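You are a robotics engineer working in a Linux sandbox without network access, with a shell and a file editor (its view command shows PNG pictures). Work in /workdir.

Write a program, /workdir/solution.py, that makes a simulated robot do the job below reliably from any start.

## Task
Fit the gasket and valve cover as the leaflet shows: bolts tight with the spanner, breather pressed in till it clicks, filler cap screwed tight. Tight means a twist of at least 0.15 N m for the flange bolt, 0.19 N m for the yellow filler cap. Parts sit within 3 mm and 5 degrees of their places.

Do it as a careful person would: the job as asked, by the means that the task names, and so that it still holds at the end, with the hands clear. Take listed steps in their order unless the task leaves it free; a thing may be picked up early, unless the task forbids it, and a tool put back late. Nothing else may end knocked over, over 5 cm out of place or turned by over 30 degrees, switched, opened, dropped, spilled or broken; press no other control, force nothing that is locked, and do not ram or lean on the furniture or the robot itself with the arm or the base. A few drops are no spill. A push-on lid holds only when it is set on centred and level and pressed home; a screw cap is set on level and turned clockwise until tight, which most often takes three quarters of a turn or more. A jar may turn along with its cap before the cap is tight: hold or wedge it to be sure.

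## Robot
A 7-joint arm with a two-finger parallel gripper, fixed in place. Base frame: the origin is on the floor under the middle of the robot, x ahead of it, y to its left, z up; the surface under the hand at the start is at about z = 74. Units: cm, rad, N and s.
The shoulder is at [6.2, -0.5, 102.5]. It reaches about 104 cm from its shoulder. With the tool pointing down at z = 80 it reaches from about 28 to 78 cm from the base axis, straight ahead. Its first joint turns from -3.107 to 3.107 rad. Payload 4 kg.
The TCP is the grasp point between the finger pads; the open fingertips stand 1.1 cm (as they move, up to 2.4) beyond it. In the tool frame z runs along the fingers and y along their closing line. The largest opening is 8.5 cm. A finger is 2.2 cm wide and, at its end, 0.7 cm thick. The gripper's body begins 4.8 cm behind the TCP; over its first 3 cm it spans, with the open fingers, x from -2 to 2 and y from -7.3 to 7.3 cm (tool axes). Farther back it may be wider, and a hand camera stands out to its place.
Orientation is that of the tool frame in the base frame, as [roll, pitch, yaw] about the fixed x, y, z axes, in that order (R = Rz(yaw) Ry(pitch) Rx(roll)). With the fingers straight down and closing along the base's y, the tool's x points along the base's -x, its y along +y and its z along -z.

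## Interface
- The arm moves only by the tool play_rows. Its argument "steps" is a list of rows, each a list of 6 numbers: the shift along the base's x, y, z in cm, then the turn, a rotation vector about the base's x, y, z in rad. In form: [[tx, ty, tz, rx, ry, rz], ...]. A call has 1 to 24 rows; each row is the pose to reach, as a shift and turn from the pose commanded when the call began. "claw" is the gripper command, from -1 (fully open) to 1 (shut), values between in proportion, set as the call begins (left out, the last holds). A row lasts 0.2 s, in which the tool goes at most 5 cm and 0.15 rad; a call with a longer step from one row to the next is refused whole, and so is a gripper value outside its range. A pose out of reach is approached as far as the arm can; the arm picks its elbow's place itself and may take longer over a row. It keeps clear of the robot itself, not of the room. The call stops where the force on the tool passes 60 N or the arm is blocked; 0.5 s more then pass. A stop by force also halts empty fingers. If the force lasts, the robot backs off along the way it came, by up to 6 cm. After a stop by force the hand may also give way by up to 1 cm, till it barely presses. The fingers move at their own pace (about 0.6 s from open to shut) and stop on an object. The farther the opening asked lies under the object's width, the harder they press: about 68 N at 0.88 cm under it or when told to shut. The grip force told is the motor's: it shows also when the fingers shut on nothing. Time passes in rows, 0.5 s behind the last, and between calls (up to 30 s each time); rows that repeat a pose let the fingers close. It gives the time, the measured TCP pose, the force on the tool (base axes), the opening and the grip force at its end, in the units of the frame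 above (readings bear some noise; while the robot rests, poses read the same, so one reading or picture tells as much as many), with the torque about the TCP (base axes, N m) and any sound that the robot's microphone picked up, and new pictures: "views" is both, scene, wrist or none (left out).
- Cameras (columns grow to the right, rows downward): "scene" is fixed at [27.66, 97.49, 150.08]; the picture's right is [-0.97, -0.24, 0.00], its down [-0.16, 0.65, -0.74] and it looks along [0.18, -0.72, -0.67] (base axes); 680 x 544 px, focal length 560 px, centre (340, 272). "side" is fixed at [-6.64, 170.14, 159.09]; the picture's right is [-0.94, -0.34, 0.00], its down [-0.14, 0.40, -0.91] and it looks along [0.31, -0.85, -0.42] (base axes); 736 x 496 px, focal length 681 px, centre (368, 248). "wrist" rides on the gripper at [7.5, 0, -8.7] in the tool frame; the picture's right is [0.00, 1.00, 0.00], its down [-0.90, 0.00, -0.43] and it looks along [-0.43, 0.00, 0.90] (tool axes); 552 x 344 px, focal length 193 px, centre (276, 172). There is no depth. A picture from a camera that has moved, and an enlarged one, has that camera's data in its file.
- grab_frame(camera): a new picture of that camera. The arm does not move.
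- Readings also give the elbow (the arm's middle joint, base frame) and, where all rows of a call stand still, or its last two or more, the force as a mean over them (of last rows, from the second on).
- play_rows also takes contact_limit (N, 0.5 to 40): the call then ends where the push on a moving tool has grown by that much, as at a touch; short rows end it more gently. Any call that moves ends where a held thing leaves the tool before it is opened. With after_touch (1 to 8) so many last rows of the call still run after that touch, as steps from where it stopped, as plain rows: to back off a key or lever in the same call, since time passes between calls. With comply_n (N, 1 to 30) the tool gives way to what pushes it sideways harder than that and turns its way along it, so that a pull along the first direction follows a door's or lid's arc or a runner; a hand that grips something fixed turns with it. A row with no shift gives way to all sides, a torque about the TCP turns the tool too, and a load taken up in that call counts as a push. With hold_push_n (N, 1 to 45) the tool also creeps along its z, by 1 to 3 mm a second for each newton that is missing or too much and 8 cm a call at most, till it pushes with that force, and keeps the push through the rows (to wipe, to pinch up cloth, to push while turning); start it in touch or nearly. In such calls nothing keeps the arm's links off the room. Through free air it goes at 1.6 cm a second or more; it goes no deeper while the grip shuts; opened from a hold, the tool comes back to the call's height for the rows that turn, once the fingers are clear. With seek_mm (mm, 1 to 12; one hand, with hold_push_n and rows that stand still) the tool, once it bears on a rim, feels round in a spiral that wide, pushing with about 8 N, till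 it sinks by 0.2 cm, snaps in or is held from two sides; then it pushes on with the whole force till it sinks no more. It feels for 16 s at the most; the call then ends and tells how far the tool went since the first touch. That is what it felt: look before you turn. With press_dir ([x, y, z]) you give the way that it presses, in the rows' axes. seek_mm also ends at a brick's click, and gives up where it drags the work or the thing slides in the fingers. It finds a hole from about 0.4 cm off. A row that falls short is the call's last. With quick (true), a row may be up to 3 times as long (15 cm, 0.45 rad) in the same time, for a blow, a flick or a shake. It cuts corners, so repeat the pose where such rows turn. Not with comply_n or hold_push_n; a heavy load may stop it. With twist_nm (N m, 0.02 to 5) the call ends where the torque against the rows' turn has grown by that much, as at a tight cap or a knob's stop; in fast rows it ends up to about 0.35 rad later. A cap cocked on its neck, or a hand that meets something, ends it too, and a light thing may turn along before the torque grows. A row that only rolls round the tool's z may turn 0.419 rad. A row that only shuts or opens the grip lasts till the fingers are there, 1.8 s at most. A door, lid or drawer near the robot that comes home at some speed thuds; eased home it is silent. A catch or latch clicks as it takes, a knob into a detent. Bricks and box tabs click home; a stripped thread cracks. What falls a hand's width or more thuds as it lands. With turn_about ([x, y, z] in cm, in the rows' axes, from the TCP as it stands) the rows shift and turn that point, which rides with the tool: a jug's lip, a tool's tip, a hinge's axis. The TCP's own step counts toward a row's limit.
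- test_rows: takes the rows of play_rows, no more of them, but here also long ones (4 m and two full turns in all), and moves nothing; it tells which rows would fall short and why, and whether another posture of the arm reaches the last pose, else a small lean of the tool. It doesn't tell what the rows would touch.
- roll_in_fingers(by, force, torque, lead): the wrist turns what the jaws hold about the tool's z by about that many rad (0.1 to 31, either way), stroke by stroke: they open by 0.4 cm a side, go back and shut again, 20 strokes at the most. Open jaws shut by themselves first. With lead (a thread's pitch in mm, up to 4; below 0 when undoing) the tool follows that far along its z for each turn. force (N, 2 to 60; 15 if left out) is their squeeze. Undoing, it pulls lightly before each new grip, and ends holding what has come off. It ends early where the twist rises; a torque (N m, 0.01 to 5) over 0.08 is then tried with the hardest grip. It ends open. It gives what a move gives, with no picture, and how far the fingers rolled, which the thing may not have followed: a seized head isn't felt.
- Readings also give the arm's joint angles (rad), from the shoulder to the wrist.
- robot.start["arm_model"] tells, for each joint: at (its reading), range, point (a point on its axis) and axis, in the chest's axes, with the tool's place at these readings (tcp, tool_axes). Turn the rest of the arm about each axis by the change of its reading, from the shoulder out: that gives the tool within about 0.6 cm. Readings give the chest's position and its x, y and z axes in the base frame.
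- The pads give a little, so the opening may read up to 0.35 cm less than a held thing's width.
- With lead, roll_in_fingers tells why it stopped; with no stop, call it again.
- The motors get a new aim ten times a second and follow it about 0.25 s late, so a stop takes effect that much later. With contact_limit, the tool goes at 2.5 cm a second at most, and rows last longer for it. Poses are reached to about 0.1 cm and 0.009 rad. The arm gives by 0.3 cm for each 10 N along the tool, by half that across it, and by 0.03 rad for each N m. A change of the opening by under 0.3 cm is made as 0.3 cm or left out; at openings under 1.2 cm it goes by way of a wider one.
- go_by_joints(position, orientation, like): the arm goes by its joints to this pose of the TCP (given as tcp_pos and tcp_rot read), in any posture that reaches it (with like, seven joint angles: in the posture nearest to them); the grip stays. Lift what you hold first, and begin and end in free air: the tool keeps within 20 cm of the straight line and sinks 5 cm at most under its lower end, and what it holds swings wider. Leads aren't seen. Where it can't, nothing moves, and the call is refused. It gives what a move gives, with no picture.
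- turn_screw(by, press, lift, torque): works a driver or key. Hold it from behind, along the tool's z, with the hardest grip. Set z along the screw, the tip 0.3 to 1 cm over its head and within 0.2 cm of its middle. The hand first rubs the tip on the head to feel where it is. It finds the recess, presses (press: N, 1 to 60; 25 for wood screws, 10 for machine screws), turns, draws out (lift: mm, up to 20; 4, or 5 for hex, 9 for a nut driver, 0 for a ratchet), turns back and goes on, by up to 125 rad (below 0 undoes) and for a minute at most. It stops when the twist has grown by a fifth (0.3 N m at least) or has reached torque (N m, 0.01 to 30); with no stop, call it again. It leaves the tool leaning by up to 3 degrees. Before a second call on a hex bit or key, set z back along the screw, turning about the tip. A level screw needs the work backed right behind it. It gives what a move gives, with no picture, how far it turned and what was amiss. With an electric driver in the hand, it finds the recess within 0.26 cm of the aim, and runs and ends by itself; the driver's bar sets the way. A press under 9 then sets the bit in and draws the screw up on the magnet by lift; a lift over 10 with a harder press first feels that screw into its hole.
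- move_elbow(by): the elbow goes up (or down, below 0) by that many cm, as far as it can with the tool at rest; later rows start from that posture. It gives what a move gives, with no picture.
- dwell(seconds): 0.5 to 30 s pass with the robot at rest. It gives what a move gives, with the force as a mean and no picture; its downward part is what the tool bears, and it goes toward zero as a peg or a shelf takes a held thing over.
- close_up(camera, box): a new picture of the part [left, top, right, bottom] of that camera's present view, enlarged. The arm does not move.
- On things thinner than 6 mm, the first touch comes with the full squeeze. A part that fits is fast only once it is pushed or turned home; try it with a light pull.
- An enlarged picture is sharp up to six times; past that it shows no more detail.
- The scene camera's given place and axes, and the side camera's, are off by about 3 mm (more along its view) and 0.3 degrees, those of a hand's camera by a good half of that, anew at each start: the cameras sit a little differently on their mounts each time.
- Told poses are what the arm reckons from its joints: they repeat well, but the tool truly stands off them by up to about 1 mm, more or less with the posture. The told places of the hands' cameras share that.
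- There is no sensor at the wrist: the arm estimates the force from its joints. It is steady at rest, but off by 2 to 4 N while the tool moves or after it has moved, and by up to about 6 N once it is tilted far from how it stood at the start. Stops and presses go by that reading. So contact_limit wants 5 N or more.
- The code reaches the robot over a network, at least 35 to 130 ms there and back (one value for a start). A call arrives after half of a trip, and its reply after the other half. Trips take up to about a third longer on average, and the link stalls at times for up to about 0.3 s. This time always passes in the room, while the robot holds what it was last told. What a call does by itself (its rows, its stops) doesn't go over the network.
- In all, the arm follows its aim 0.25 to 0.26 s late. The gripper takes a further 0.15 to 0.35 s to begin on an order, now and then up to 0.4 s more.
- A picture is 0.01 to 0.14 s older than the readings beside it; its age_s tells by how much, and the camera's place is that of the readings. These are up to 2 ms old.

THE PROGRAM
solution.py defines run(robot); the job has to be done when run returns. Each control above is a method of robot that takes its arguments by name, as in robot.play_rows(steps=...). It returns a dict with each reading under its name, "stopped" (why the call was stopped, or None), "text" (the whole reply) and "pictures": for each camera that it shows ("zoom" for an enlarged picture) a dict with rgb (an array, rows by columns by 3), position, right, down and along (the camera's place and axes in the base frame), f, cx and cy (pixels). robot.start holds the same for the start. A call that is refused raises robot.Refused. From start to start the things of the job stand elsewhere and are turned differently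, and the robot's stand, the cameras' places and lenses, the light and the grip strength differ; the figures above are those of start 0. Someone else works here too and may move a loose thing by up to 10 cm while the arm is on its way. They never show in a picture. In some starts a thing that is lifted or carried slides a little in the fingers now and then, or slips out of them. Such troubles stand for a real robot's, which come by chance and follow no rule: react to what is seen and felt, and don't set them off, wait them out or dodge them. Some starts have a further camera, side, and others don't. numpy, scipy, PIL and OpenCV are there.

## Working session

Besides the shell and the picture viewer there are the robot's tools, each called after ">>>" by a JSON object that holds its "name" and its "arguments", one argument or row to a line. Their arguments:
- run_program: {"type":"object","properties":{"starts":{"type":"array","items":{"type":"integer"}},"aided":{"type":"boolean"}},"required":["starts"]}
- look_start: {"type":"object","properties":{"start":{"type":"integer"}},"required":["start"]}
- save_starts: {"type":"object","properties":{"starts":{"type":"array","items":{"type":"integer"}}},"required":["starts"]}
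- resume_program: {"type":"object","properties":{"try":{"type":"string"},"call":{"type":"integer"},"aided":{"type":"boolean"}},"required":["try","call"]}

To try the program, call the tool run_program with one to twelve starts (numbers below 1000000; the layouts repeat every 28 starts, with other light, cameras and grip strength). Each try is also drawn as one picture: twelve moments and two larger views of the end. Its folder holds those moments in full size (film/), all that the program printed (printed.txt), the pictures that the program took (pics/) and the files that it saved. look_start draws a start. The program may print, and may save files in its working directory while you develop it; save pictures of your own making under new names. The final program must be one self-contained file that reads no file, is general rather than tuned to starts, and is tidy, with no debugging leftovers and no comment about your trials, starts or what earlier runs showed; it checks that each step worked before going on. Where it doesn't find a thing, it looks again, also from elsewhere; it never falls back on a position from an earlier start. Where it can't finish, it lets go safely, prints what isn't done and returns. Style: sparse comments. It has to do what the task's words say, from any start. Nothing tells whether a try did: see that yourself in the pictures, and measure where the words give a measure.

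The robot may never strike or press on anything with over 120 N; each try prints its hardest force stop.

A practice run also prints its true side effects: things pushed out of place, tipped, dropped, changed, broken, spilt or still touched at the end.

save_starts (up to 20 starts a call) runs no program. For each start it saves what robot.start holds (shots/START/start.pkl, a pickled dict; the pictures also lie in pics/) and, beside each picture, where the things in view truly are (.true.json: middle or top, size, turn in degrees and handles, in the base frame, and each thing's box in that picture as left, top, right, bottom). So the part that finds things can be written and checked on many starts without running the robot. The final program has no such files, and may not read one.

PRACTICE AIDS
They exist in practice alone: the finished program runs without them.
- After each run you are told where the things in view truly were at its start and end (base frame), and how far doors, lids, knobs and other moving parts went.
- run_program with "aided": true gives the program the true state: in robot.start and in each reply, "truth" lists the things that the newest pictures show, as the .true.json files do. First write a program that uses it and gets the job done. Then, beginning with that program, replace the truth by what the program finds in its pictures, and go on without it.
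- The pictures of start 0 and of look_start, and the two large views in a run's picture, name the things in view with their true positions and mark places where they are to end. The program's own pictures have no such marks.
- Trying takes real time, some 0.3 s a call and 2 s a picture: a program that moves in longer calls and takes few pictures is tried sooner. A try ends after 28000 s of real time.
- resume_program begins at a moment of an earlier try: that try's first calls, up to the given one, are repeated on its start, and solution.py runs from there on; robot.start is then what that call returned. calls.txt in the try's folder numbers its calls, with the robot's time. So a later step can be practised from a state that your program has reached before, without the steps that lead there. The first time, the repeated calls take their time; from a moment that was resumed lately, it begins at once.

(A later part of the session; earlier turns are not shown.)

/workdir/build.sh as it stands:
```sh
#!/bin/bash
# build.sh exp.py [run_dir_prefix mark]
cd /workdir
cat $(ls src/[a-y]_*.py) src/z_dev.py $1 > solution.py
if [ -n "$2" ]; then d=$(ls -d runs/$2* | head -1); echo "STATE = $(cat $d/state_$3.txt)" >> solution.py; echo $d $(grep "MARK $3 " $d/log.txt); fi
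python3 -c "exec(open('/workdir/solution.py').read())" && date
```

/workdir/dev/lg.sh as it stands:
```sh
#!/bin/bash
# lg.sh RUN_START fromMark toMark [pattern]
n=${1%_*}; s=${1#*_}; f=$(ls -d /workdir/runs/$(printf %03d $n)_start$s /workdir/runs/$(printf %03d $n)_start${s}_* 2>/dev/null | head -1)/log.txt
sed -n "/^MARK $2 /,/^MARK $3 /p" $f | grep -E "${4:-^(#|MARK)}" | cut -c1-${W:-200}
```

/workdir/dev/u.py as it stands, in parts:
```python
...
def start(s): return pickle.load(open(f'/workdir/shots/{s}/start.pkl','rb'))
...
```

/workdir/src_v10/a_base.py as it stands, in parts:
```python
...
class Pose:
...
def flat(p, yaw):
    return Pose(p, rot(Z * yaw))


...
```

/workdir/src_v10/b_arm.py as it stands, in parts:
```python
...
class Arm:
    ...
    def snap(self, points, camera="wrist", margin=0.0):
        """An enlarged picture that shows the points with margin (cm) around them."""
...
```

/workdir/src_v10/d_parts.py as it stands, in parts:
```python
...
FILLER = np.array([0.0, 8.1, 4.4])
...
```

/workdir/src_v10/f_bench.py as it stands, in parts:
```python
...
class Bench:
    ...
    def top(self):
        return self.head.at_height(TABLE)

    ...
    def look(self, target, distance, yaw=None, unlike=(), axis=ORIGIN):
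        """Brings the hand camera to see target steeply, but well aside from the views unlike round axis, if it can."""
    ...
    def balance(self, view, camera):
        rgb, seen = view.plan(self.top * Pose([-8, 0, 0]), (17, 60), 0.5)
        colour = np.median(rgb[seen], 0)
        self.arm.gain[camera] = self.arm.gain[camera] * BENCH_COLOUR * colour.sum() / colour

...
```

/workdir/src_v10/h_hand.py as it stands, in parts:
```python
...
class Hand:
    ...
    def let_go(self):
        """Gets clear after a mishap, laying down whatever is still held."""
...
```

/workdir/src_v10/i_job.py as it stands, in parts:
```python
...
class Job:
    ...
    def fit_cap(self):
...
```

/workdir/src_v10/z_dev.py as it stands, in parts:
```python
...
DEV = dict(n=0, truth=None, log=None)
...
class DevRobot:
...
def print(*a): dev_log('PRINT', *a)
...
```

```bash
cd /workdir && cat > exp/cap115.py <<'EOF'

def run(robot):
    robot = DevRobot(robot); arm = Arm(robot); DEV['job'] = None
    builtins.print(robot.start['text'][:700])
    v = arm.snap(arm.pose.p, margin=5)
EOF
./build.sh exp/cap115.py; cat runs/044_start115/calls.txt | head -3; python3 - <<'EOF'
import cv2, numpy as np
ims=[cv2.resize(cv2.imread('/workdir/runs/044_start115/pics/%d_zoom.png'%n),(400,250)) for n in (925,928,933,957,959,961,966,981,978)]
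cv2.imwrite('/workdir/dev/v.png', np.vstack([np.hstack(ims[i:i+3]) for i in (0,3,6)]))
EOF
```

```text
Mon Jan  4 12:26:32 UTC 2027
1 0.4 s close_up
2 10.1 s go_by_joints
3 10.2 s close_up[ WARN:0@0.008] global loadsave.cpp:275 findDecoder imread_('/workdir/runs/044_start115/pics/925_zoom.png'): can't open/read file: check file path/integrity
Traceback (most recent call last):
  File "<stdin>", line 2, in <module>
cv2.error: OpenCV(4.12.0) /io/opencv/modules/imgproc/src/resize.cpp:4208: error: (-215:Assertion failed) !ssize.empty() in function 'resize'
```

View /workdir/dev/v.png

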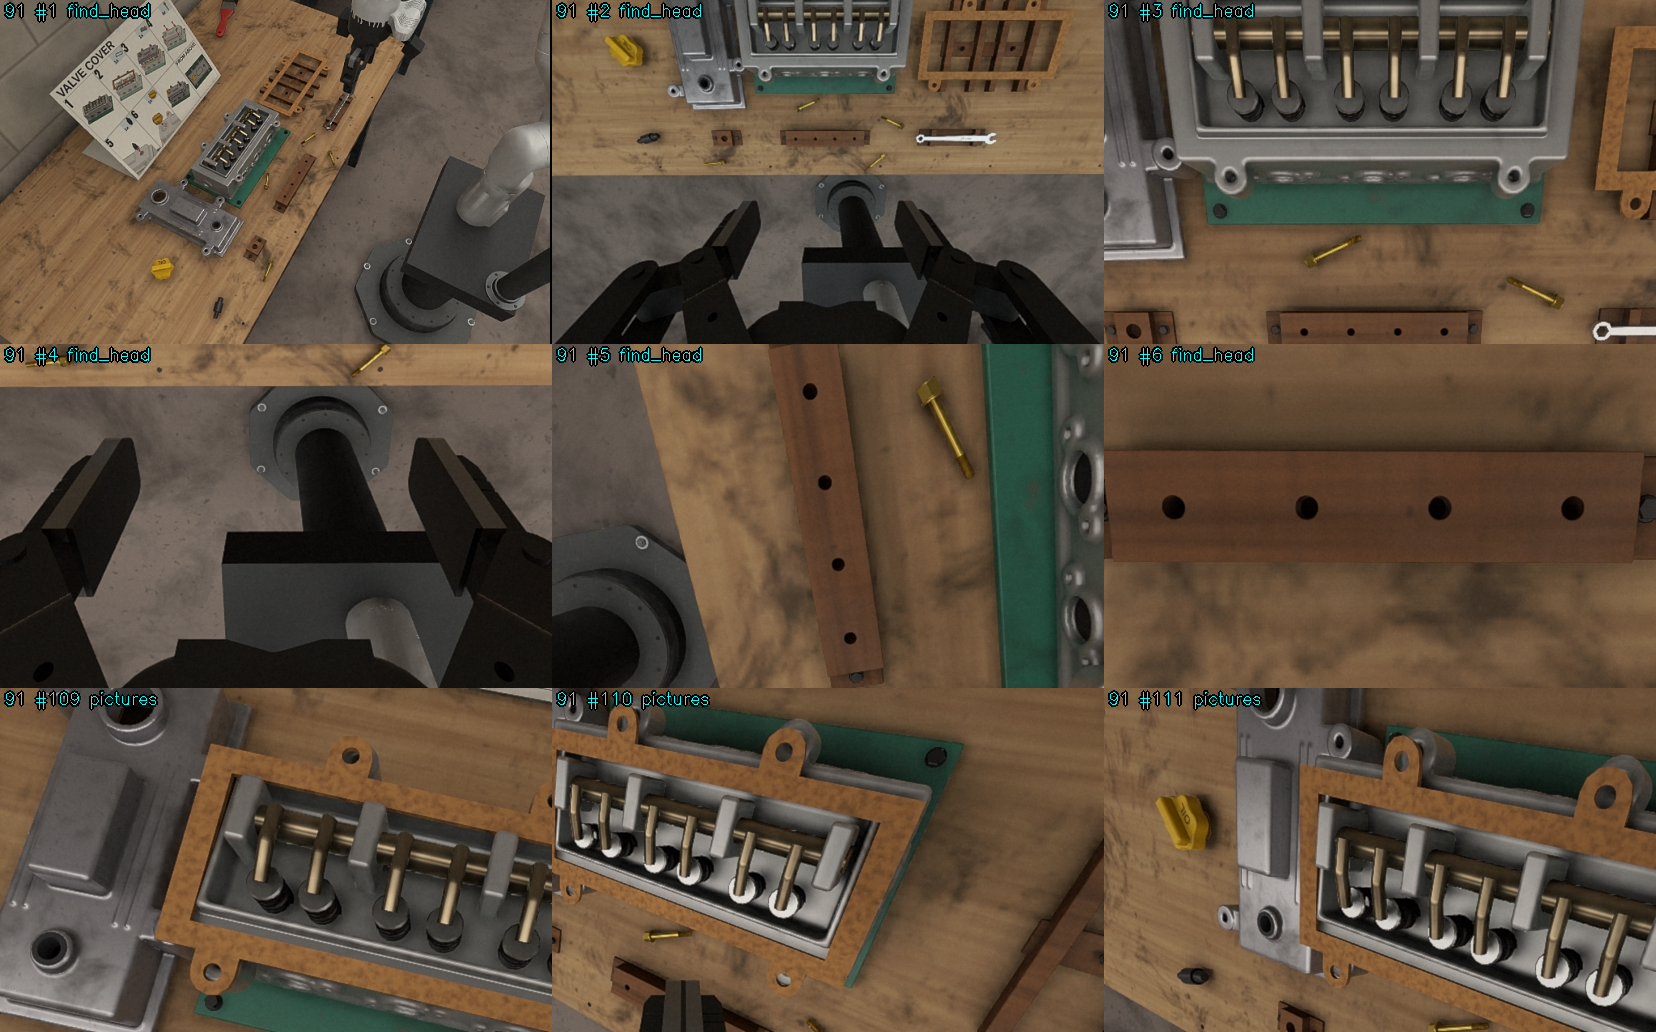

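>>> {"name": "resume_program", "arguments": {
  "try": "044_start115",
  "call": 948,
  "aided": true
}}

```text
start 115: the program ran to its end; ended at 2299 s after 5 calls; force stops 0; side effects: vc oil cap is still touched; picture: runs/045_start115/film.png
truly, at the start (base frame, cm): cork gasket middle [66.0, -5.5, 75.5], turned -90.0 degrees; small valve cover middle [68.7, 53.0, 76.7], turned 71.0 degrees; flange bolt middle [51.3, 12.5, 74.5], turned -114.0 degrees; flange bolt middle [53.7, 58.8, 74.5], turned -152.0 degrees; flange bolt middle [55.9, 26.4, 74.5], turned -175.0 degrees; flange bolt middle [52.7, 37.8, 74.5], turned 167.0 degrees; breather valve middle [54.1, 47.1, 74.9], turned -180.0 degrees; yellow filler cap middle [43.8, 39.5, 75.7], turned -80.0 degrees; combination spanner middle [49.5, -2.0, 75.8], turned -90.0 degrees
truly, at the end (base frame, cm): cork gasket middle [67.0, 25.0, 81.9], turned -90.0 degrees; small valve cover middle [67.0, 24.9, 84.8], turned -90.0 degrees; flange bolt middle [60.6, 15.5, 83.8], turned 96.0 degrees; flange bolt middle [73.9, 38.5, 75.1], turned -115.0 degrees; flange bolt middle [60.6, 34.5, 83.8], turned 54.0 degrees; flange bolt middle [73.4, 19.5, 83.8], turned 176.0 degrees; breather valve middle [66.6, 18.5, 87.2], turned -146.0 degrees; yellow filler cap middle [67.0, 33.1, 87.8], turned -62.0 degrees; leaflet middle [97.4, 14.7, 87.3], turned -85.0 degrees; combination spanner middle [54.9, 2.5, 74.3], turned -83.0 degrees
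clock: 2298.4
tcp_pos: [66.96, 33.22, 90.86]
tcp_rot: [3.136, 0.0, 2.065]
ft_force: [-4.3, 0.7, 3.7]
mean force: [-4.22, 0.68, 3.71]
torque: [-0.23, -0.22, -0.06]
opening: 1.21
finger_force: 68.7
joint angles: [0.464, 1.127, -0.188, 0.415, 0.171, 1.599, 1.525]
elbow: [40.2, 16.51, 120.61]
chest position: [-0.01, -0.02, 102.47]
chest axes: [[1.0, 0.0, 0.0002], [0.0, 1.0, 0.0001], [-0.0002, -0.0001, 1.0]]
```

```bash
cd /workdir && cat > dev/pics.py <<'EOF'
import sys, glob, cv2, numpy as np
d = '/workdir/runs/' + sys.argv[1]
calls = [int(l.split()[0]) for l in open(d + '/calls.txt') if 'close_up' in l]
files = sorted(glob.glob(d + '/pics/*_zoom.png'), key=lambda f: int(f.split('/')[-1].split('_')[0]))
assert len(calls) == len(files), (len(calls), len(files))
a, b = map(int, sys.argv[2].split('-'))
ims = []
for c, f in zip(calls, files):
    if a <= c <= b:
        im = cv2.resize(cv2.imread(f), (400, 250)); cv2.putText(im, str(c), (4, 16), 0, 0.55, (255, 255, 0), 2); ims.append(im)
ims = ims[:16]
ims += [ims[0] * 0] * (-len(ims) % 4)
cv2.imwrite('/workdir/dev/v.png', np.vstack([np.hstack(ims[i:i + 4]) for i in range(0, len(ims), 4)]))
EOF
python3 dev/pics.py 044_start115 919-983
```

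```text
(no output)
```

View /workdir/dev/v.png

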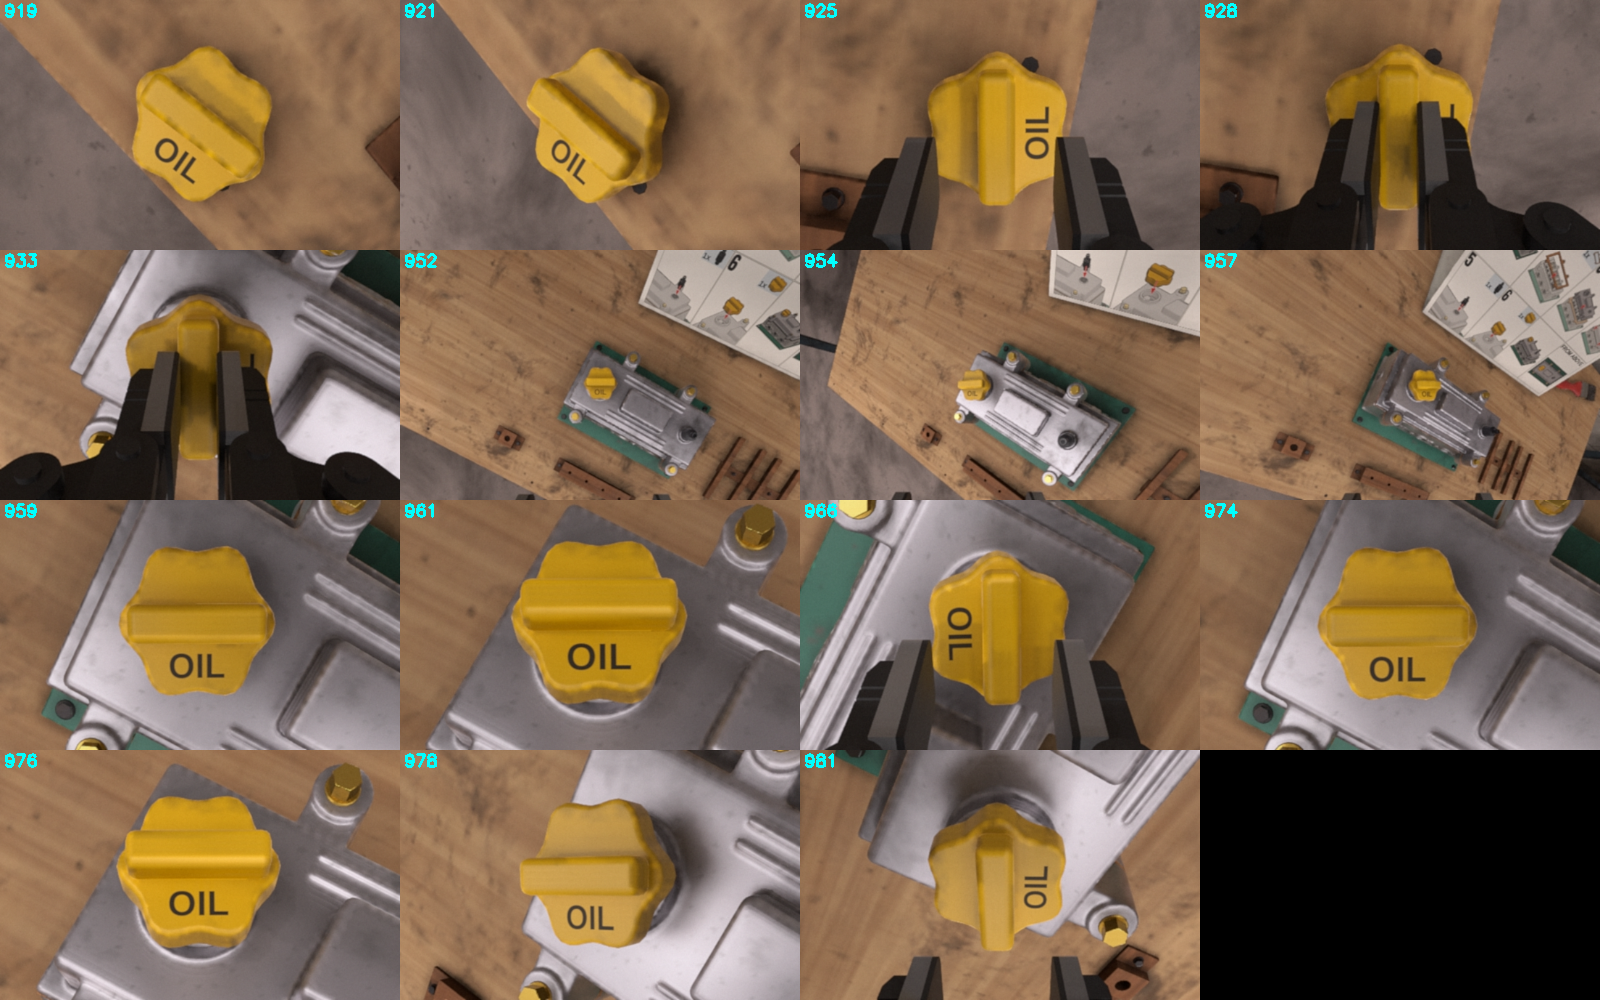

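```bash
cd /workdir && cat > exp/cap115.py <<'EOF'

def run(robot):
    robot = DevRobot(robot); job = Job(robot); DEV['job'] = job; b = job.bench; arm = job.arm
    b.head = flat([67, 25, 81.8], 0); b.leaflet = b.top * Pose([20, -5, 0])
    b.fitted[cover] = [flat([67, 24.95, 82.1], 0)]
    b.fitted[cap] = [flat(b.fitted[cover][0](FILLER - 0.2 * Z), arm.pose.yaw)]
    try:
        job.fit_cap()
    except Trouble as t: builtins.print(t)
EOF
./build.sh exp/cap115.py
```

```text
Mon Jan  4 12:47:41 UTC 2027
```

>>> {"name": "resume_program", "arguments": {
  "try": "044_start115",
  "call": 937,
  "aided": true
}}

```text
start 115: the program ran to its end; ended at 2341 s after 31 calls; force stops 0; side effects: none; picture: runs/046_start115/film.png
truly, at the start (base frame, cm): cork gasket middle [66.0, -5.5, 75.5], turned -90.0 degrees; small valve cover middle [68.7, 53.0, 76.7], turned 71.0 degrees; flange bolt middle [51.3, 12.5, 74.5], turned -114.0 degrees; flange bolt middle [53.7, 58.8, 74.5], turned -152.0 degrees; flange bolt middle [55.9, 26.4, 74.5], turned -175.0 degrees; flange bolt middle [52.7, 37.8, 74.5], turned 167.0 degrees; breather valve middle [54.1, 47.1, 74.9], turned -180.0 degrees; yellow filler cap middle [43.8, 39.5, 75.7], turned -80.0 degrees; combination spanner middle [49.5, -2.0, 75.8], turned -90.0 degrees
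truly, at the end (base frame, cm): cork gasket middle [67.0, 25.0, 81.9], turned -90.0 degrees; small valve cover middle [67.0, 24.9, 84.8], turned -90.0 degrees; flange bolt middle [60.6, 15.5, 83.8], turned 96.0 degrees; flange bolt middle [73.9, 38.5, 75.1], turned -115.0 degrees; flange bolt middle [60.6, 34.5, 83.8], turned 54.0 degrees; flange bolt middle [73.4, 19.5, 83.8], turned 176.0 degrees; breather valve middle [66.5, 18.5, 87.2], turned -146.0 degrees; yellow filler cap middle [67.0, 33.1, 87.3], turned -150.0 degrees; leaflet middle [97.4, 14.7, 87.3], turned -85.0 degrees; combination spanner middle [54.9, 2.5, 74.3], turned -83.0 degrees
```

```bash
cd /workdir && cut -c1-250 runs/046_start115/log.txt | grep -v '^# [0-9]' | head -40; sed -n 984,1101p runs/044_start115/calls.txt | awk '{printf "%s:%.1f%s ", $1, $2-p, substr($4,1,1); p=$2}'
```

```text
# over 0.0 [0.49, 1.14, 0.0, 0.32, 0.0, 1.68, 0.03]
5 2275.6 play {'claw': -0.32} [66.69, 32.82, 94.0] [-3.142, -0.248, 0.524] F [-0.9, -0.1, -3.8] T [0.08, -0.2, -0.04] o 5.64 0.0  ['mean force: [-0.97, -0.12, -3.79]'] grip/stand_over q [0.483, 0.822, -0.017, 0.979, 0.007, 1.093, 0.028]
6 2278.5 go_b {} [65.9, 32.49, 97.86] [3.14, -0.005, 0.522] F [-1.9, -0.5, -3.2] T [0.07, -0.22, 0.1] o 5.64 0.0   swing/go q [0.496, 1.091, 0.002, 0.26, 0.0, 1.785, 0.028]
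7 2279.9 play {} [67.01, 33.07, 92.81] [3.14, 0.0, 0.522] F [-2.5, 0.9, -2.2] T [-0.13, -0.33, -0.01] o 5.64 0.0   go/go q [0.496, 1.136, 0.002, 0.321, 0.0, 1.684, 0.028]
8 2281.4 play {'contact_limit': 10} [66.96, 33.08, 91.05] [3.14, 0.0, 0.522] F [-0.7, 0.7, -1.5] T [-0.14, -0.13, 0.04] o 5.64 0.0   settle/fit_cap q [0.496, 1.124, 0.0, 0.403, 0.002, 1.614, 0.026]
9 2282.4 play {} [66.97, 33.08, 91.06] [3.14, 0.0, 0.522] F [-0.7, 0.8, -1.6] T [-0.15, -0.13, 0.03] o 5.64 0.0  ['mean force: [-0.65, 0.78, -1.56]'] roll_to/wind_cap q [0.496, 1.124, 0.0, 0.403, 0.002, 1.613, 0.026]
10 2284.4 play {'claw': 1.0} [66.94, 33.12, 91.05] [3.14, 0.0, 0.524] F [-1.9, 2.0, -1.4] T [-0.15, -0.21, 0.02] o 1.21 68.8  ['mean force: [-1.31, 1.38, -1.44]'] grip/wind_cap q [0.496, 1.124, 0.0, 0.403, 0.002, 1.614, 0.026]
11 2287.5 play {'hold_push_n': 6, 'twist_nm': 0.5} [66.98, 33.21, 90.96] [-3.136, 0.0, -1.074] F [-3.4, 2.6, 5.0] T [-0.16, -0.14, -0.01] o 1.21 68.9   roll_to/wind_cap q [0.531, 1.119, 0.187, 0.419, -0.169, 1.606, -1.529]
# wound 1.6 0.0 [([67.0, 33.1, 87.8], -61.0, 0)]
12 2289.9 play {'claw': -0.32} [67.01, 33.16, 90.96] [-3.136, 0.0, -1.074] F [-1.1, 0.9, -2.8] T [-0.17, -0.14, -0.05] o 5.59 0.0  ['mean force: [-1.34, 1.12, -2.74]'] grip/wind_cap q [0.531, 1.117, 0.187, 0.421, -0.168, 1.604, -1.529]
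13 2290.9 play {} [66.95, 33.26, 90.35] [-3.136, 0.0, -1.074] F [-1.7, 0.6, -1.8] T [-0.19, -0.18, -0.02] o 5.59 0.0   wind_cap/<genexpr> q [0.534, 1.115, 0.187, 0.445, -0.168, 1.583, -1.527]
14 2296.3 play {} [66.94, 33.22, 90.36] [3.14, 0.0, 2.068] F [-2.2, 0.7, -2.6] T [-0.15, -0.19, -0.04] o 5.59 0.0   roll_to/wind_cap q [0.463, 1.129, -0.187, 0.426, 0.168, 1.59, 1.529]
15 2298.2 play {'claw': 1.0} [66.97, 33.25, 90.86] [3.137, 0.0, 2.068] F [-2.9, -0.7, 1.5] T [0.03, -0.13, -0.04] o 1.21 68.8  ['mean force: [-2.78, -0.37, 0.53]'] grip/wind_cap q [0.464, 1.127, -0.185, 0.417, 0.168, 1.599, 1.529]
16 2303.7 play {'hold_push_n': 6, 'twist_nm': 0.5} [67.07, 33.06, 90.64] [-3.136, -0.005, -1.074] F [-1.8, -1.7, 4.3] T [-0.29, -0.03, 0.0] o 1.21 69.0   roll_to/wind_cap q [0.532, 1.115, 0.19, 0.435, -0.166, 1.592, -1.525]
# wound 3.14 0.0 [([67.0, 33.1, 87.6], 119.0, 0)]
17 2305.8 play {'claw': -0.32} [67.07, 33.07, 90.65] [-3.136, -0.005, -1.072] F [-3.4, 0.2, -4.0] T [-0.18, -0.33, -0.03] o 5.59 0.0  ['mean force: [-3.21, 0.17, -3.95]'] grip/wind_cap q [0.532, 1.117, 0.19, 0.433, -0.166, 1.593, -1.525]
18 2306.8 play {} [67.07, 33.08, 90.22] [-3.136, -0.005, -1.072] F [-2.0, -1.3, -2.5] T [0.08, -0.15, 0.07] o 5.59 0.0   wind_cap/<genexpr> q [0.534, 1.117, 0.19, 0.447, -0.166, 1.58, -1.524]
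19 2312.2 play {} [67.06, 33.08, 90.2] [-3.142, -0.002, 2.07] F [-1.3, 0.5, -3.6] T [-0.16, -0.22, -0.13] o 5.59 0.0   roll_to/wind_cap q [0.461, 1.134, -0.18, 0.421, 0.162, 1.592, 1.536]
20 2314.2 play {'claw': 1.0} [67.08, 33.06, 90.66] [3.136, 0.0, 2.07] F [-2.2, -0.8, 0.4] T [-0.08, -0.1, -0.17] o 1.21 68.8  ['mean force: [-2.25, -0.5, -0.27]'] grip/wind_cap q [0.461, 1.127, -0.18, 0.422, 0.162, 1.592, 1.534]
21 2320.8 play {'hold_push_n': 6, 'twist_nm': 0.5} [67.0, 33.23, 90.45] [-3.138, -0.002, -1.07] F [-1.7, 2.4, 5.6] T [-0.46, 0.32, 0.01] o 1.21 68.5   roll_to/wind_cap q [0.536, 1.122, 0.202, 0.428, -0.182, 1.597, -1.522]
# wound 3.14 0.0 [([67.0, 33.1, 87.4], -61.0, 0)]
22 2323.0 play {'claw': -0.32} [66.99, 33.23, 90.44] [-3.14, -0.002, -1.07] F [0.6, 1.7, -3.2] T [-0.33, 0.14, -0.02] o 5.59 0.2  ['mean force: [0.74, 1.76, -3.14]'] grip/wind_cap q [0.536, 1.122, 0.202, 0.428, -0.182, 1.597, -1.524]
23 2324.0 play {} [66.96, 33.21, 90.02] [-3.14, -0.002, -1.07] F [1.1, 1.4, -0.6] T [-0.27, 0.2, 0.01] o 5.59 0.0   wind_cap/<genexpr> q [0.538, 1.122, 0.202, 0.443, -0.18, 1.583, -1.522]
24 2329.4 play {} [67.01, 33.18, 89.98] [3.14, 0.002, 2.066] F [-0.6, 0.0, -3.6] T [-0.13, -0.19, -0.12] o 5.59 0.0   roll_to/wind_cap q [0.463, 1.133, -0.18, 0.431, 0.164, 1.581, 1.527]
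25 2331.6 play {'claw': 1.0} [67.01, 33.22, 90.45] [3.142, 0.002, 2.065] F [-2.1, -2.3, 2.1] T [0.06, -0.06, -0.03] o 1.21 68.8  ['mean force: [-1.79, -1.49, 0.95]'] grip/wind_cap q [0.466, 1.138, -0.178, 0.407, 0.164, 1.604, 1.529]
26 2334.9 play {'hold_push_n': 6, 'twist_nm': 0.5} [67.1, 33.18, 90.35] [3.14, -0.002, 0.509] F [-1.2, 0.5, -0.2] T [-0.22, -0.13, 0.18] o 1.21 68.6 stopped in row 12: the torque grew by the amount asked  roll_to/wind_cap q [0.497, 1.129, 0.009, 0.41
27 2336.1 play {} [67.1, 33.18, 90.35] [3.14, -0.002, 0.508] F [-0.5, 0.4, -0.7] T [-0.21, -0.16, 0.64] o 1.21 68.6  ['mean force: [-0.57, 0.4, -0.63]'] wind_cap/<genexpr> q [0.497, 1.129, 0.009, 0.414, -0.007, 1.597, 0.014]
28 2337.1 play {} [67.1, 33.18, 90.35] [3.14, -0.002, 0.509] F [-0.9, 0.9, -0.7] T [-0.23, -0.17, 0.08] o 1.21 68.5   wind_cap/<genexpr> q [0.497, 1.129, 0.009, 0.414, -0.007, 1.597, 0.016]
# wound 1.55 0.64 [([67.0, 33.1, 87.3], -151.0, 0)]
29 2339.1 play {'claw': -0.32} [67.1, 33.18, 90.35] [3.14, -0.002, 0.511] F [-0.9, 0.9, -0.8] T [-0.21, -0.16, 0.02] o 5.59 0.1  ['mean force: [-0.92, 0.88, -0.76]'] grip/wind_cap q [0.497, 1.129, 0.007, 0.414, -0.005, 1.597, 0.016]
30 2340.1 play {} [67.1, 33.18, 90.35] [3.14, -0.002, 0.511] F [-0.9, 0.9, -0.8] T [-0.21, -0.16, 0.02] o 5.59 0.1   wind_cap/<genexpr> q [0.497, 1.129, 0.007, 0.414, -0.005, 1.597, 0.016]
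31 2341.0 play {} [67.07, 33.18, 92.54] [3.14, -0.002, 0.511] F [0.3, 1.1, -2.2] T [-0.21, 0.03, 0.0] o 5.59 0.1   fit_cap q [0.497, 1.138, 0.009, 0.326, -0.007, 1.676, 0.016]
984:2614.7p 985:1.6p 986:0.1c 987:3.2p 988:2.8p 989:2.4p 990:1.0p 991:2.4p 992:2.4p 993:2.0p 994:5.6g 995:0.0c 996:5.0g 997:0.0c 998:3.6p 999:3.2g 1000:3.3g 1001:1.1p 1002:0.1c 1003:2.4p 1004:1.0p 1005:1.0p 1006:1.1p 1007:1.2p 1008:2.0p 1009:6.1g 1010:0.0c 1011:5.0g 1012:0.1c 1013:3.6p 1014:3.2g 1015:3.2g 1016:1.1p 1017:0.1c 1018:2.4p 1019:1.0p 1020:1.0p 1021:1.2p 1022:1.1p 1023:2.0p 1024:6.0g 1025:0.1c 1026:4.9g 1027:0.1c 1028:3.6p 1029:3.2g 1030:2.9g 1031:1.2p 1032:0.0c 1033:2.4p 1034:1.0p 1035:1.0p 1036:1.1p 1037:1.2p 1038:2.0p 1039:5.3g 1040:0.0c 1041:5.0g 1042:0.1c 1043:10.1p 1044:3.3g 1045:3.0g 1046:2.1p 1047:2.1p 1048:5.4p 1049:2.4p 1050:1.8p 1051:1.8g 1052:0.1c 1053:4.8g 1054:0.1c 1055:4.7g 1056:2.3g 1057:0.1c 1058:9.6g 1059:0.0c 1060:4.1g 1061:0.0c 1062:3.3g 1063:0.1c 1064:5.3g 1065:0.1c 1066:4.9g 1067:0.1c 1068:3.6p 1069:3.1g 1070:3.0g 1071:1.2p 1072:0.1c 1073:2.4p 1074:0.9p 1075:1.0p 1076:1.6p 1077:0.1c 1078:2.2p 1079:1.0p 1080:2.4p 1081:2.4p 1082:1.9p 1083:5.8g 1084:0.0c 1085:4.9g 1086:0.1c 1087:3.5p 1088:3.3g 1089:3.2g 1090:1.2p 1091:0.1c 1092:2.3p 1093:1.0p 1094:1.0p 1095:1.2p 1096:1.2p 1097:1.9p 1098:7.4g 
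```

```bash
cd /workdir && for s in 96 100 106; do W=120 dev/lg.sh 43_$s 14 zz "^[0-9].*(wind_cap)" | awk '{gsub(/\{[^}]*\}/,""); print $1,$4,$5,$6,$13}' | tr '\n' ';' | cut -c1-900; echo; done
cat > exp/cap115.py <<'EOF'

def run(robot):
    robot = DevRobot(robot); job = Job(robot); DEV['job'] = job; b = job.bench; arm = job.arm
    b.head = flat([67, 25, 81.8], 0); b.leaflet = b.top * Pose([20, -5, 0])
    b.fitted[cover] = [flat([67, 24.95, 82.1], 0)]
    b.lost[cap] = b.fitted[cover][0](FILLER)
    b.look(b.top([-12, 0, 0]), 42, 0); b.balance(arm.snap(b.head.p, margin=999), 'wrist')
    for _ in range(2):
      try:
        job.fit_cap()
      except Trouble as t: builtins.print(t); job.hand.let_go()
EOF
./build.sh exp/cap115.py
```

```text
669 [61.98, 23.16, 91.06] 0.0];670 [61.98, 23.18, 91.05] 0.1];671 [61.96, 23.14, 90.98] 6.5];672 [61.98, 23.12, 90.97] -0.7];673 [61.95, 23.1, 90.63] 0.0];674 [61.96, 23.11, 90.63] -0.5];675 [61.94, 23.17, 90.81] 2.4];676 [61.95, 23.16, 90.59] 7.1];677 [61.96, 23.15, 90.59] -0.2];678 [61.94, 23.17, 90.49] -0.1];679 [62.01, 23.15, 90.42] 0.3];680 [61.97, 23.14, 90.6] 2.5];681 [61.92, 23.2, 90.4] 5.6];682 [61.93, 23.2, 90.4] -0.9];683 [61.93, 23.2, 90.27] -0.5];684 [61.87, 23.17, 90.31] -1.3];685 [61.91, 23.21, 90.42] 2.2];686 [61.99, 23.17, 90.28] 0.4];687 [61.99, 23.17, 90.28] -0.3];688 [61.99, 23.17, 90.28] -0.6];689 [61.99, 23.17, 90.28] -1.2];690 [61.99, 23.17, 90.28] -1.0];691 [62.0, 23.16, 90.28] -1.3];692 [62.0, 23.17, 90.4] -1.2];

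609 [56.97, 13.06, 91.02] -0.1];610 [56.97, 13.22, 91.01] -0.1];611 [57.01, 13.26, 90.94] 5.4];612 [57.01, 13.24, 90.94] -0.5];613 [57.05, 13.15, 90.71] -0.7];614 [57.06, 13.16, 90.7] 0.4];615 [57.05, 13.15, 90.88] 2.8];616 [57.02, 13.28, 90.67] 4.7];617 [57.02, 13.28, 90.67] -0.8];618 [57.06, 13.18, 90.55] -0.3];619 [57.11, 13.17, 90.55] 0.2];620 [57.06, 13.12, 90.68] 2.5];621 [57.02, 13.3, 90.47] 4.8];622 [57.02, 13.28, 90.47] -0.6];623 [57.06, 13.19, 90.36] -0.4];624 [57.14, 13.18, 90.42] -0.8];625 [57.05, 13.13, 90.49] 1.2];626 [56.95, 13.2, 90.36] 1.0];627 [56.95, 13.2, 90.36] 0.4];628 [56.95, 13.2, 90.36] 0.4];629 [56.95, 13.2, 90.36] 0.0];630 [56.95, 13.2, 90.38] 0.4];

1135 [72.06, 12.99, 91.04] 2.2];1136 [72.08, 13.19, 91.04] 2.8];1137 [72.04, 13.12, 90.95] 5.4];1138 [72.1, 13.0, 90.57] 0.8];1139 [72.17, 13.03, 90.73] -0.4];1140 [72.16, 13.0, 90.75] 0.0];1141 [72.08, 12.92, 90.86] 0.7];1142 [72.0, 13.4, 90.64] 5.2];1143 [72.01, 13.39, 90.64] 1.1];1144 [72.14, 13.28, 90.58] -0.3];1145 [72.11, 13.31, 90.55] 1.8];1146 [72.0, 13.26, 90.7] 4.0];1147 [72.06, 13.08, 90.51] 8.0];1148 [72.06, 13.08, 90.51] 2.1];1149 [72.19, 13.02, 90.27] 1.7];1150 [72.17, 12.95, 90.25] -0.3];1151 [72.06, 12.94, 90.46] 4.0];1152 [71.8, 13.08, 90.37] -1.2];1153 [71.8, 13.09, 90.36] -1.3];1154 [71.8, 13.09, 90.36] -1.4];1155 [71.8, 13.1, 90.36] -0.9];1156 [71.8, 13.1, 90.36] -0.1];1157 [71.8, 13.1, 90.36] 0.1];1158 [71.8, 13.11, 90.36] 0.7];1159 [71.8, 13.11, 90.36] 0.4];1160 [71.8, 13.12, 90.36] -0.8];1161 [71.8, 13.12, 90.36] -0.8];1162 [71.8, 13.12, 90.36] -0.8];1163 [71.81, 1

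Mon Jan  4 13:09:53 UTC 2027
```

>>> {"name": "resume_program", "arguments": {
  "try": "044_start115",
  "call": 950,
  "aided": true
}}

```text
start 115: the program ran to its end; ended at 2366 s after 32 calls; force stops 0; side effects: none; picture: runs/047_start115/film.png
truly, at the start (base frame, cm): cork gasket middle [66.0, -5.5, 75.5], turned -90.0 degrees; small valve cover middle [68.7, 53.0, 76.7], turned 71.0 degrees; flange bolt middle [51.3, 12.5, 74.5], turned -114.0 degrees; flange bolt middle [53.7, 58.8, 74.5], turned -152.0 degrees; flange bolt middle [55.9, 26.4, 74.5], turned -175.0 degrees; flange bolt middle [52.7, 37.8, 74.5], turned 167.0 degrees; breather valve middle [54.1, 47.1, 74.9], turned -180.0 degrees; yellow filler cap middle [43.8, 39.5, 75.7], turned -80.0 degrees; combination spanner middle [49.5, -2.0, 75.8], turned -90.0 degrees
truly, at the end (base frame, cm): cork gasket middle [67.0, 25.0, 81.9], turned -90.0 degrees; small valve cover middle [67.0, 24.9, 84.8], turned -90.0 degrees; flange bolt middle [60.6, 15.5, 83.8], turned 96.0 degrees; flange bolt middle [73.9, 38.5, 75.1], turned -115.0 degrees; flange bolt middle [60.6, 34.5, 83.8], turned 54.0 degrees; flange bolt middle [73.4, 19.5, 83.8], turned 176.0 degrees; breather valve middle [66.6, 18.5, 87.2], turned -146.0 degrees; yellow filler cap middle [67.0, 33.1, 87.8], turned -62.0 degrees; leaflet middle [97.4, 14.7, 87.3], turned -85.0 degrees; combination spanner middle [54.9, 2.5, 74.3], turned -83.0 degrees
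the filler cap is no longer where it was
the filler cap is no longer where it was
```

```bash
cd /workdir && cut -c1-250 runs/047_start115/log.txt | grep -v '^# [0-9]' | grep -v PIC | sed 's/\[.mean force[^]]*\].\]//' | head -44
```

```text
5 2306.7 go_b {} [57.88, 29.1, 99.85] [3.094, 0.068, 1.058] F [0.1, -0.5, -4.5] T [0.0, 0.15, -0.05] o 5.88 0.0   swing/go q [0.522, 0.77, -0.068, 0.867, 0.12, 1.543, 0.483]
6 2310.5 go_b {} [48.85, 24.98, 106.22] [3.141, -0.141, 0.0] F [-1.8, 0.1, -4.2] T [-0.1, -0.36, -0.02] o 5.88 0.0   swing/go q [0.574, 0.36, 0.002, 1.37, 0.08, 1.293, -0.59]
8 2313.2 go_b {} [57.36, 27.86, 118.34] [3.14, -0.288, 0.494] F [-4.9, -1.1, -5.0] T [0.1, -0.77, -0.16] o 5.88 0.0   swing/go q [0.475, 0.478, -0.044, 0.831, 0.026, 1.546, -0.014]
10 2315.7 go_b {} [64.71, 14.57, 114.46] [-2.62, -0.267, 0.387] F [-1.4, 0.6, -2.3] T [0.07, -0.2, -0.2] o 5.88 0.0   swing/go q [-0.063, 0.702, -0.056, 0.688, -0.55, 1.712, 0.387]
12 2318.3 go_b {} [57.6, 27.88, 114.48] [-3.138, -0.117, 0.498] F [-0.3, 0.9, -3.4] T [-0.2, 0.07, -0.11] o 5.88 0.1   swing/go q [0.489, 0.634, -0.005, 0.653, -0.002, 1.74, 0.003]
13 2320.7 go_b {} [50.29, 41.29, 114.57] [2.625, -0.264, 0.606] F [-0.9, 0.5, -2.0] T [-0.23, -0.23, -0.02] o 5.88 0.0   swing/go q [1.038, 0.703, 0.024, 0.674, 0.565, 1.726, -0.384]
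# search filler cap 3 0.33 <[66.13, 33.32, 86.55] [-16.2, 19.3, -55.8]> fil(2,-4,-3;0)
15 2325.6 go_b {} [61.44, 30.45, 98.28] [3.142, -0.141, 0.501] F [-1.9, 1.9, 0.0] T [-0.43, -0.21, 0.03] o 5.88 0.0   swing/go q [0.499, 0.724, -0.005, 1.009, 0.003, 1.267, -0.002]
# measure filler cap 1 0.99 0.0 fil(2,-3,-1;0)
17 2330.6 go_b {} [58.0, 28.58, 94.36] [-3.14, -0.59, 0.501] F [-1.9, 0.0, -2.5] T [0.05, -0.39, -0.08] o 5.88 0.1   swing/go q [0.487, 0.447, -0.016, 1.829, 0.019, 0.278, -0.016]
# measure filler cap 2 0.9 0.0 fil(2,-3,0;0)
# rest 12.24 True fil(3,-1,121;0)
19 2335.2 play {'claw': 0.29} [58.01, 28.59, 94.33] [-3.14, -0.588, 0.501] F [-1.8, 0.1, -2.4] T [0.03, -0.38, -0.08] o 2.99 0.0   grip/grasp q [0.487, 0.447, -0.016, 1.827, 0.019, 0.278, -0.016]
20 2338.3 go_b {} [62.34, 30.85, 94.66] [3.065, -0.223, 1.229] F [-0.5, -0.1, -3.4] T [-0.02, -0.12, -0.16] o 2.99 0.1   swing/go q [0.435, 0.719, -0.031, 1.157, -0.091, 1.054, 0.801]
21 2341.5 go_b {} [66.78, 33.21, 94.97] [3.119, -0.223, 2.063] F [-0.8, 0.9, -4.1] T [-0.02, -0.13, -0.02] o 2.99 0.1   swing/go q [0.391, 1.108, -0.051, 0.342, -0.182, 1.684, 1.627]
# grasp filler cap 2 0.5 3.0 <[-0.29, 0.0, 4.79] [178.6, 0.0, 22.4]>
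# hover <[-0.48, 0.31, -0.01] [-0.0, -0.0, 0.9]> 0.78
23 2343.6 play {'contact_limit': 25} [66.76, 33.17, 97.94] [3.119, -0.223, 2.062] F [-0.9, -1.3, -3.8] T [0.18, -0.1, -0.12] o 2.99 0.1   let_go q [0.396, 1.171, -0.049, 0.101, -0.187, 1.857, 1.59]
24 2349.3 go_b {} [61.31, 30.46, 98.04] [3.14, -0.138, 0.504] F [-2.5, 0.4, -2.6] T [-0.16, -0.31, -0.05] o 2.99 0.1   swing/go q [0.501, 0.724, -0.002, 1.014, 0.002, 1.264, 0.002]
# measure filler cap 1 1.0 0.0 fil(2,-3,0;0)
26 2354.5 go_b {} [58.01, 28.54, 94.25] [3.14, -0.592, 0.506] F [-2.3, 1.0, -1.4] T [-0.19, -0.43, -0.18] o 2.99 0.1   swing/go q [0.487, 0.449, -0.014, 1.833, 0.014, 0.271, -0.005]
# measure filler cap 2 0.92 0.0 fil(2,-3,-1;0)
# rest 12.25 True fil(3,1,121;0)
28 2358.2 play {'claw': 0.29} [58.03, 28.55, 94.25] [3.14, -0.592, 0.506] F [-2.4, 1.0, -1.4] T [-0.19, -0.44, -0.18] o 2.99 0.0   grip/grasp q [0.487, 0.449, -0.014, 1.831, 0.014, 0.271, -0.005]
29 2361.3 go_b {} [62.39, 30.81, 94.6] [-2.916, -0.07, -0.358] F [-1.4, 1.6, -5.0] T [-0.21, -0.33, -0.18] o 2.99 0.1   swing/go q [0.45, 0.719, 0.007, 1.155, -0.127, 1.058, -0.744]
30 2364.2 go_b {} [66.78, 33.06, 94.98] [-3.117, 0.235, -1.077] F [-1.3, 0.0, -3.0] T [0.14, -0.12, -0.15] o 2.99 0.0   swing/go q [0.394, 1.103, 0.017, 0.353, -0.253, 1.684, -1.496]
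# grasp filler cap 5 0.5 3.0 <[-0.29, 0.0, 4.79] [0.0, 165.7, -0.0]>
# hover <[-0.28, -0.46, -0.02] [0.0, 0.0, -0.3]> 0.8
32 2366.3 play {'contact_limit': 25} [66.8, 33.15, 97.96] [-3.117, 0.234, -1.077] F [0.6, 1.0, -3.7] T [-0.11, 0.16, -0.03] o 2.99 0.1   let_go q [0.394, 1.173, 0.017, 0.099, -0.262, 1.861, -1.543]
```

```bash
cd /workdir && grep -n "def cap_holds" -A16 src/g_holds.py; grep -n "def pinch" -A10 src/g_holds.py
```

```text
58:def cap_holds():
59-    for yaw, lean, skew in product((0, np.pi), (0, -0.25, 0.25, -0.5, 0.5, -0.75), (0, 0.35, -0.35)):
60-        square = pinch([0, 0, 2.3], yaw, lean, 1.2)
61-        yield Hold(flat(ORIGIN, skew) * square, 1.2, 3.0 + 2 * abs(skew), 2 * abs(lean) + 3 * abs(skew), square)
62-    for k, lean in product(range(12), np.arange(-11, 13) * np.pi / 12):
63-        width, tool = (4.6, 5.15)[k % 2], pinch(ORIGIN, k * np.pi / 6, lean, 5)
64-        tool = tool.shifted(1.55 * Z - tool(Z * (fingertip(width) - 0.75)))
65-        yield Hold(tool, width, width + 1.6, 1.5 + k % 2 + 2 * abs(lean), direct=abs(lean) < 0.8)
66-
67-
68-def spanner_holds():
69-    for side in (Pose(), OVER):
70-        for x, lean in ((-5.2, 0.0), (-5.2, 0.3), (-5.2, 0.45), (-5.2, 0.6), (-7.4, -0.35), (-9.0, -0.55), (-9.0, -0.75)):
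71-            yield Hold(side * pinch([x, 0, -0.71], 0, lean, 0.9), 0.9, 2.6, abs(lean))
72-        for x, yaw, lean, roll, depth, gape in product(
73-                (-7.4, -5.2, -9.8, -2.8, -12.4), (0, np.pi), (0, -0.3, 0.3, -0.6, 0.6), (0, 0.1, -0.1),
74-                (0.7, 0.41, 0.24), (2.6, 1.7)):
9:def pinch(at, yaw, lean, width):
10-    """The tool pose whose pads reach down to the point at, the hand leaning towards its camera."""
11-    pose = down(ORIGIN, yaw).turned(np.cross(Z, heading(yaw)) * lean)
12-    middle, corner = pose([[0.65 * np.clip(k * lean, -1, 1), 0, fingertip(width) - 0.45] for k in (1.2, 1e3)])
13-    return pose.shifted(at - np.r_[middle[:2], corner[2] - 0.45])
14-
15-
16-def between_pads(point, width, depth):
17-    return abs(point[0]) < 0.9 and point[2] < fingertip(width) - depth
18-
19-
```

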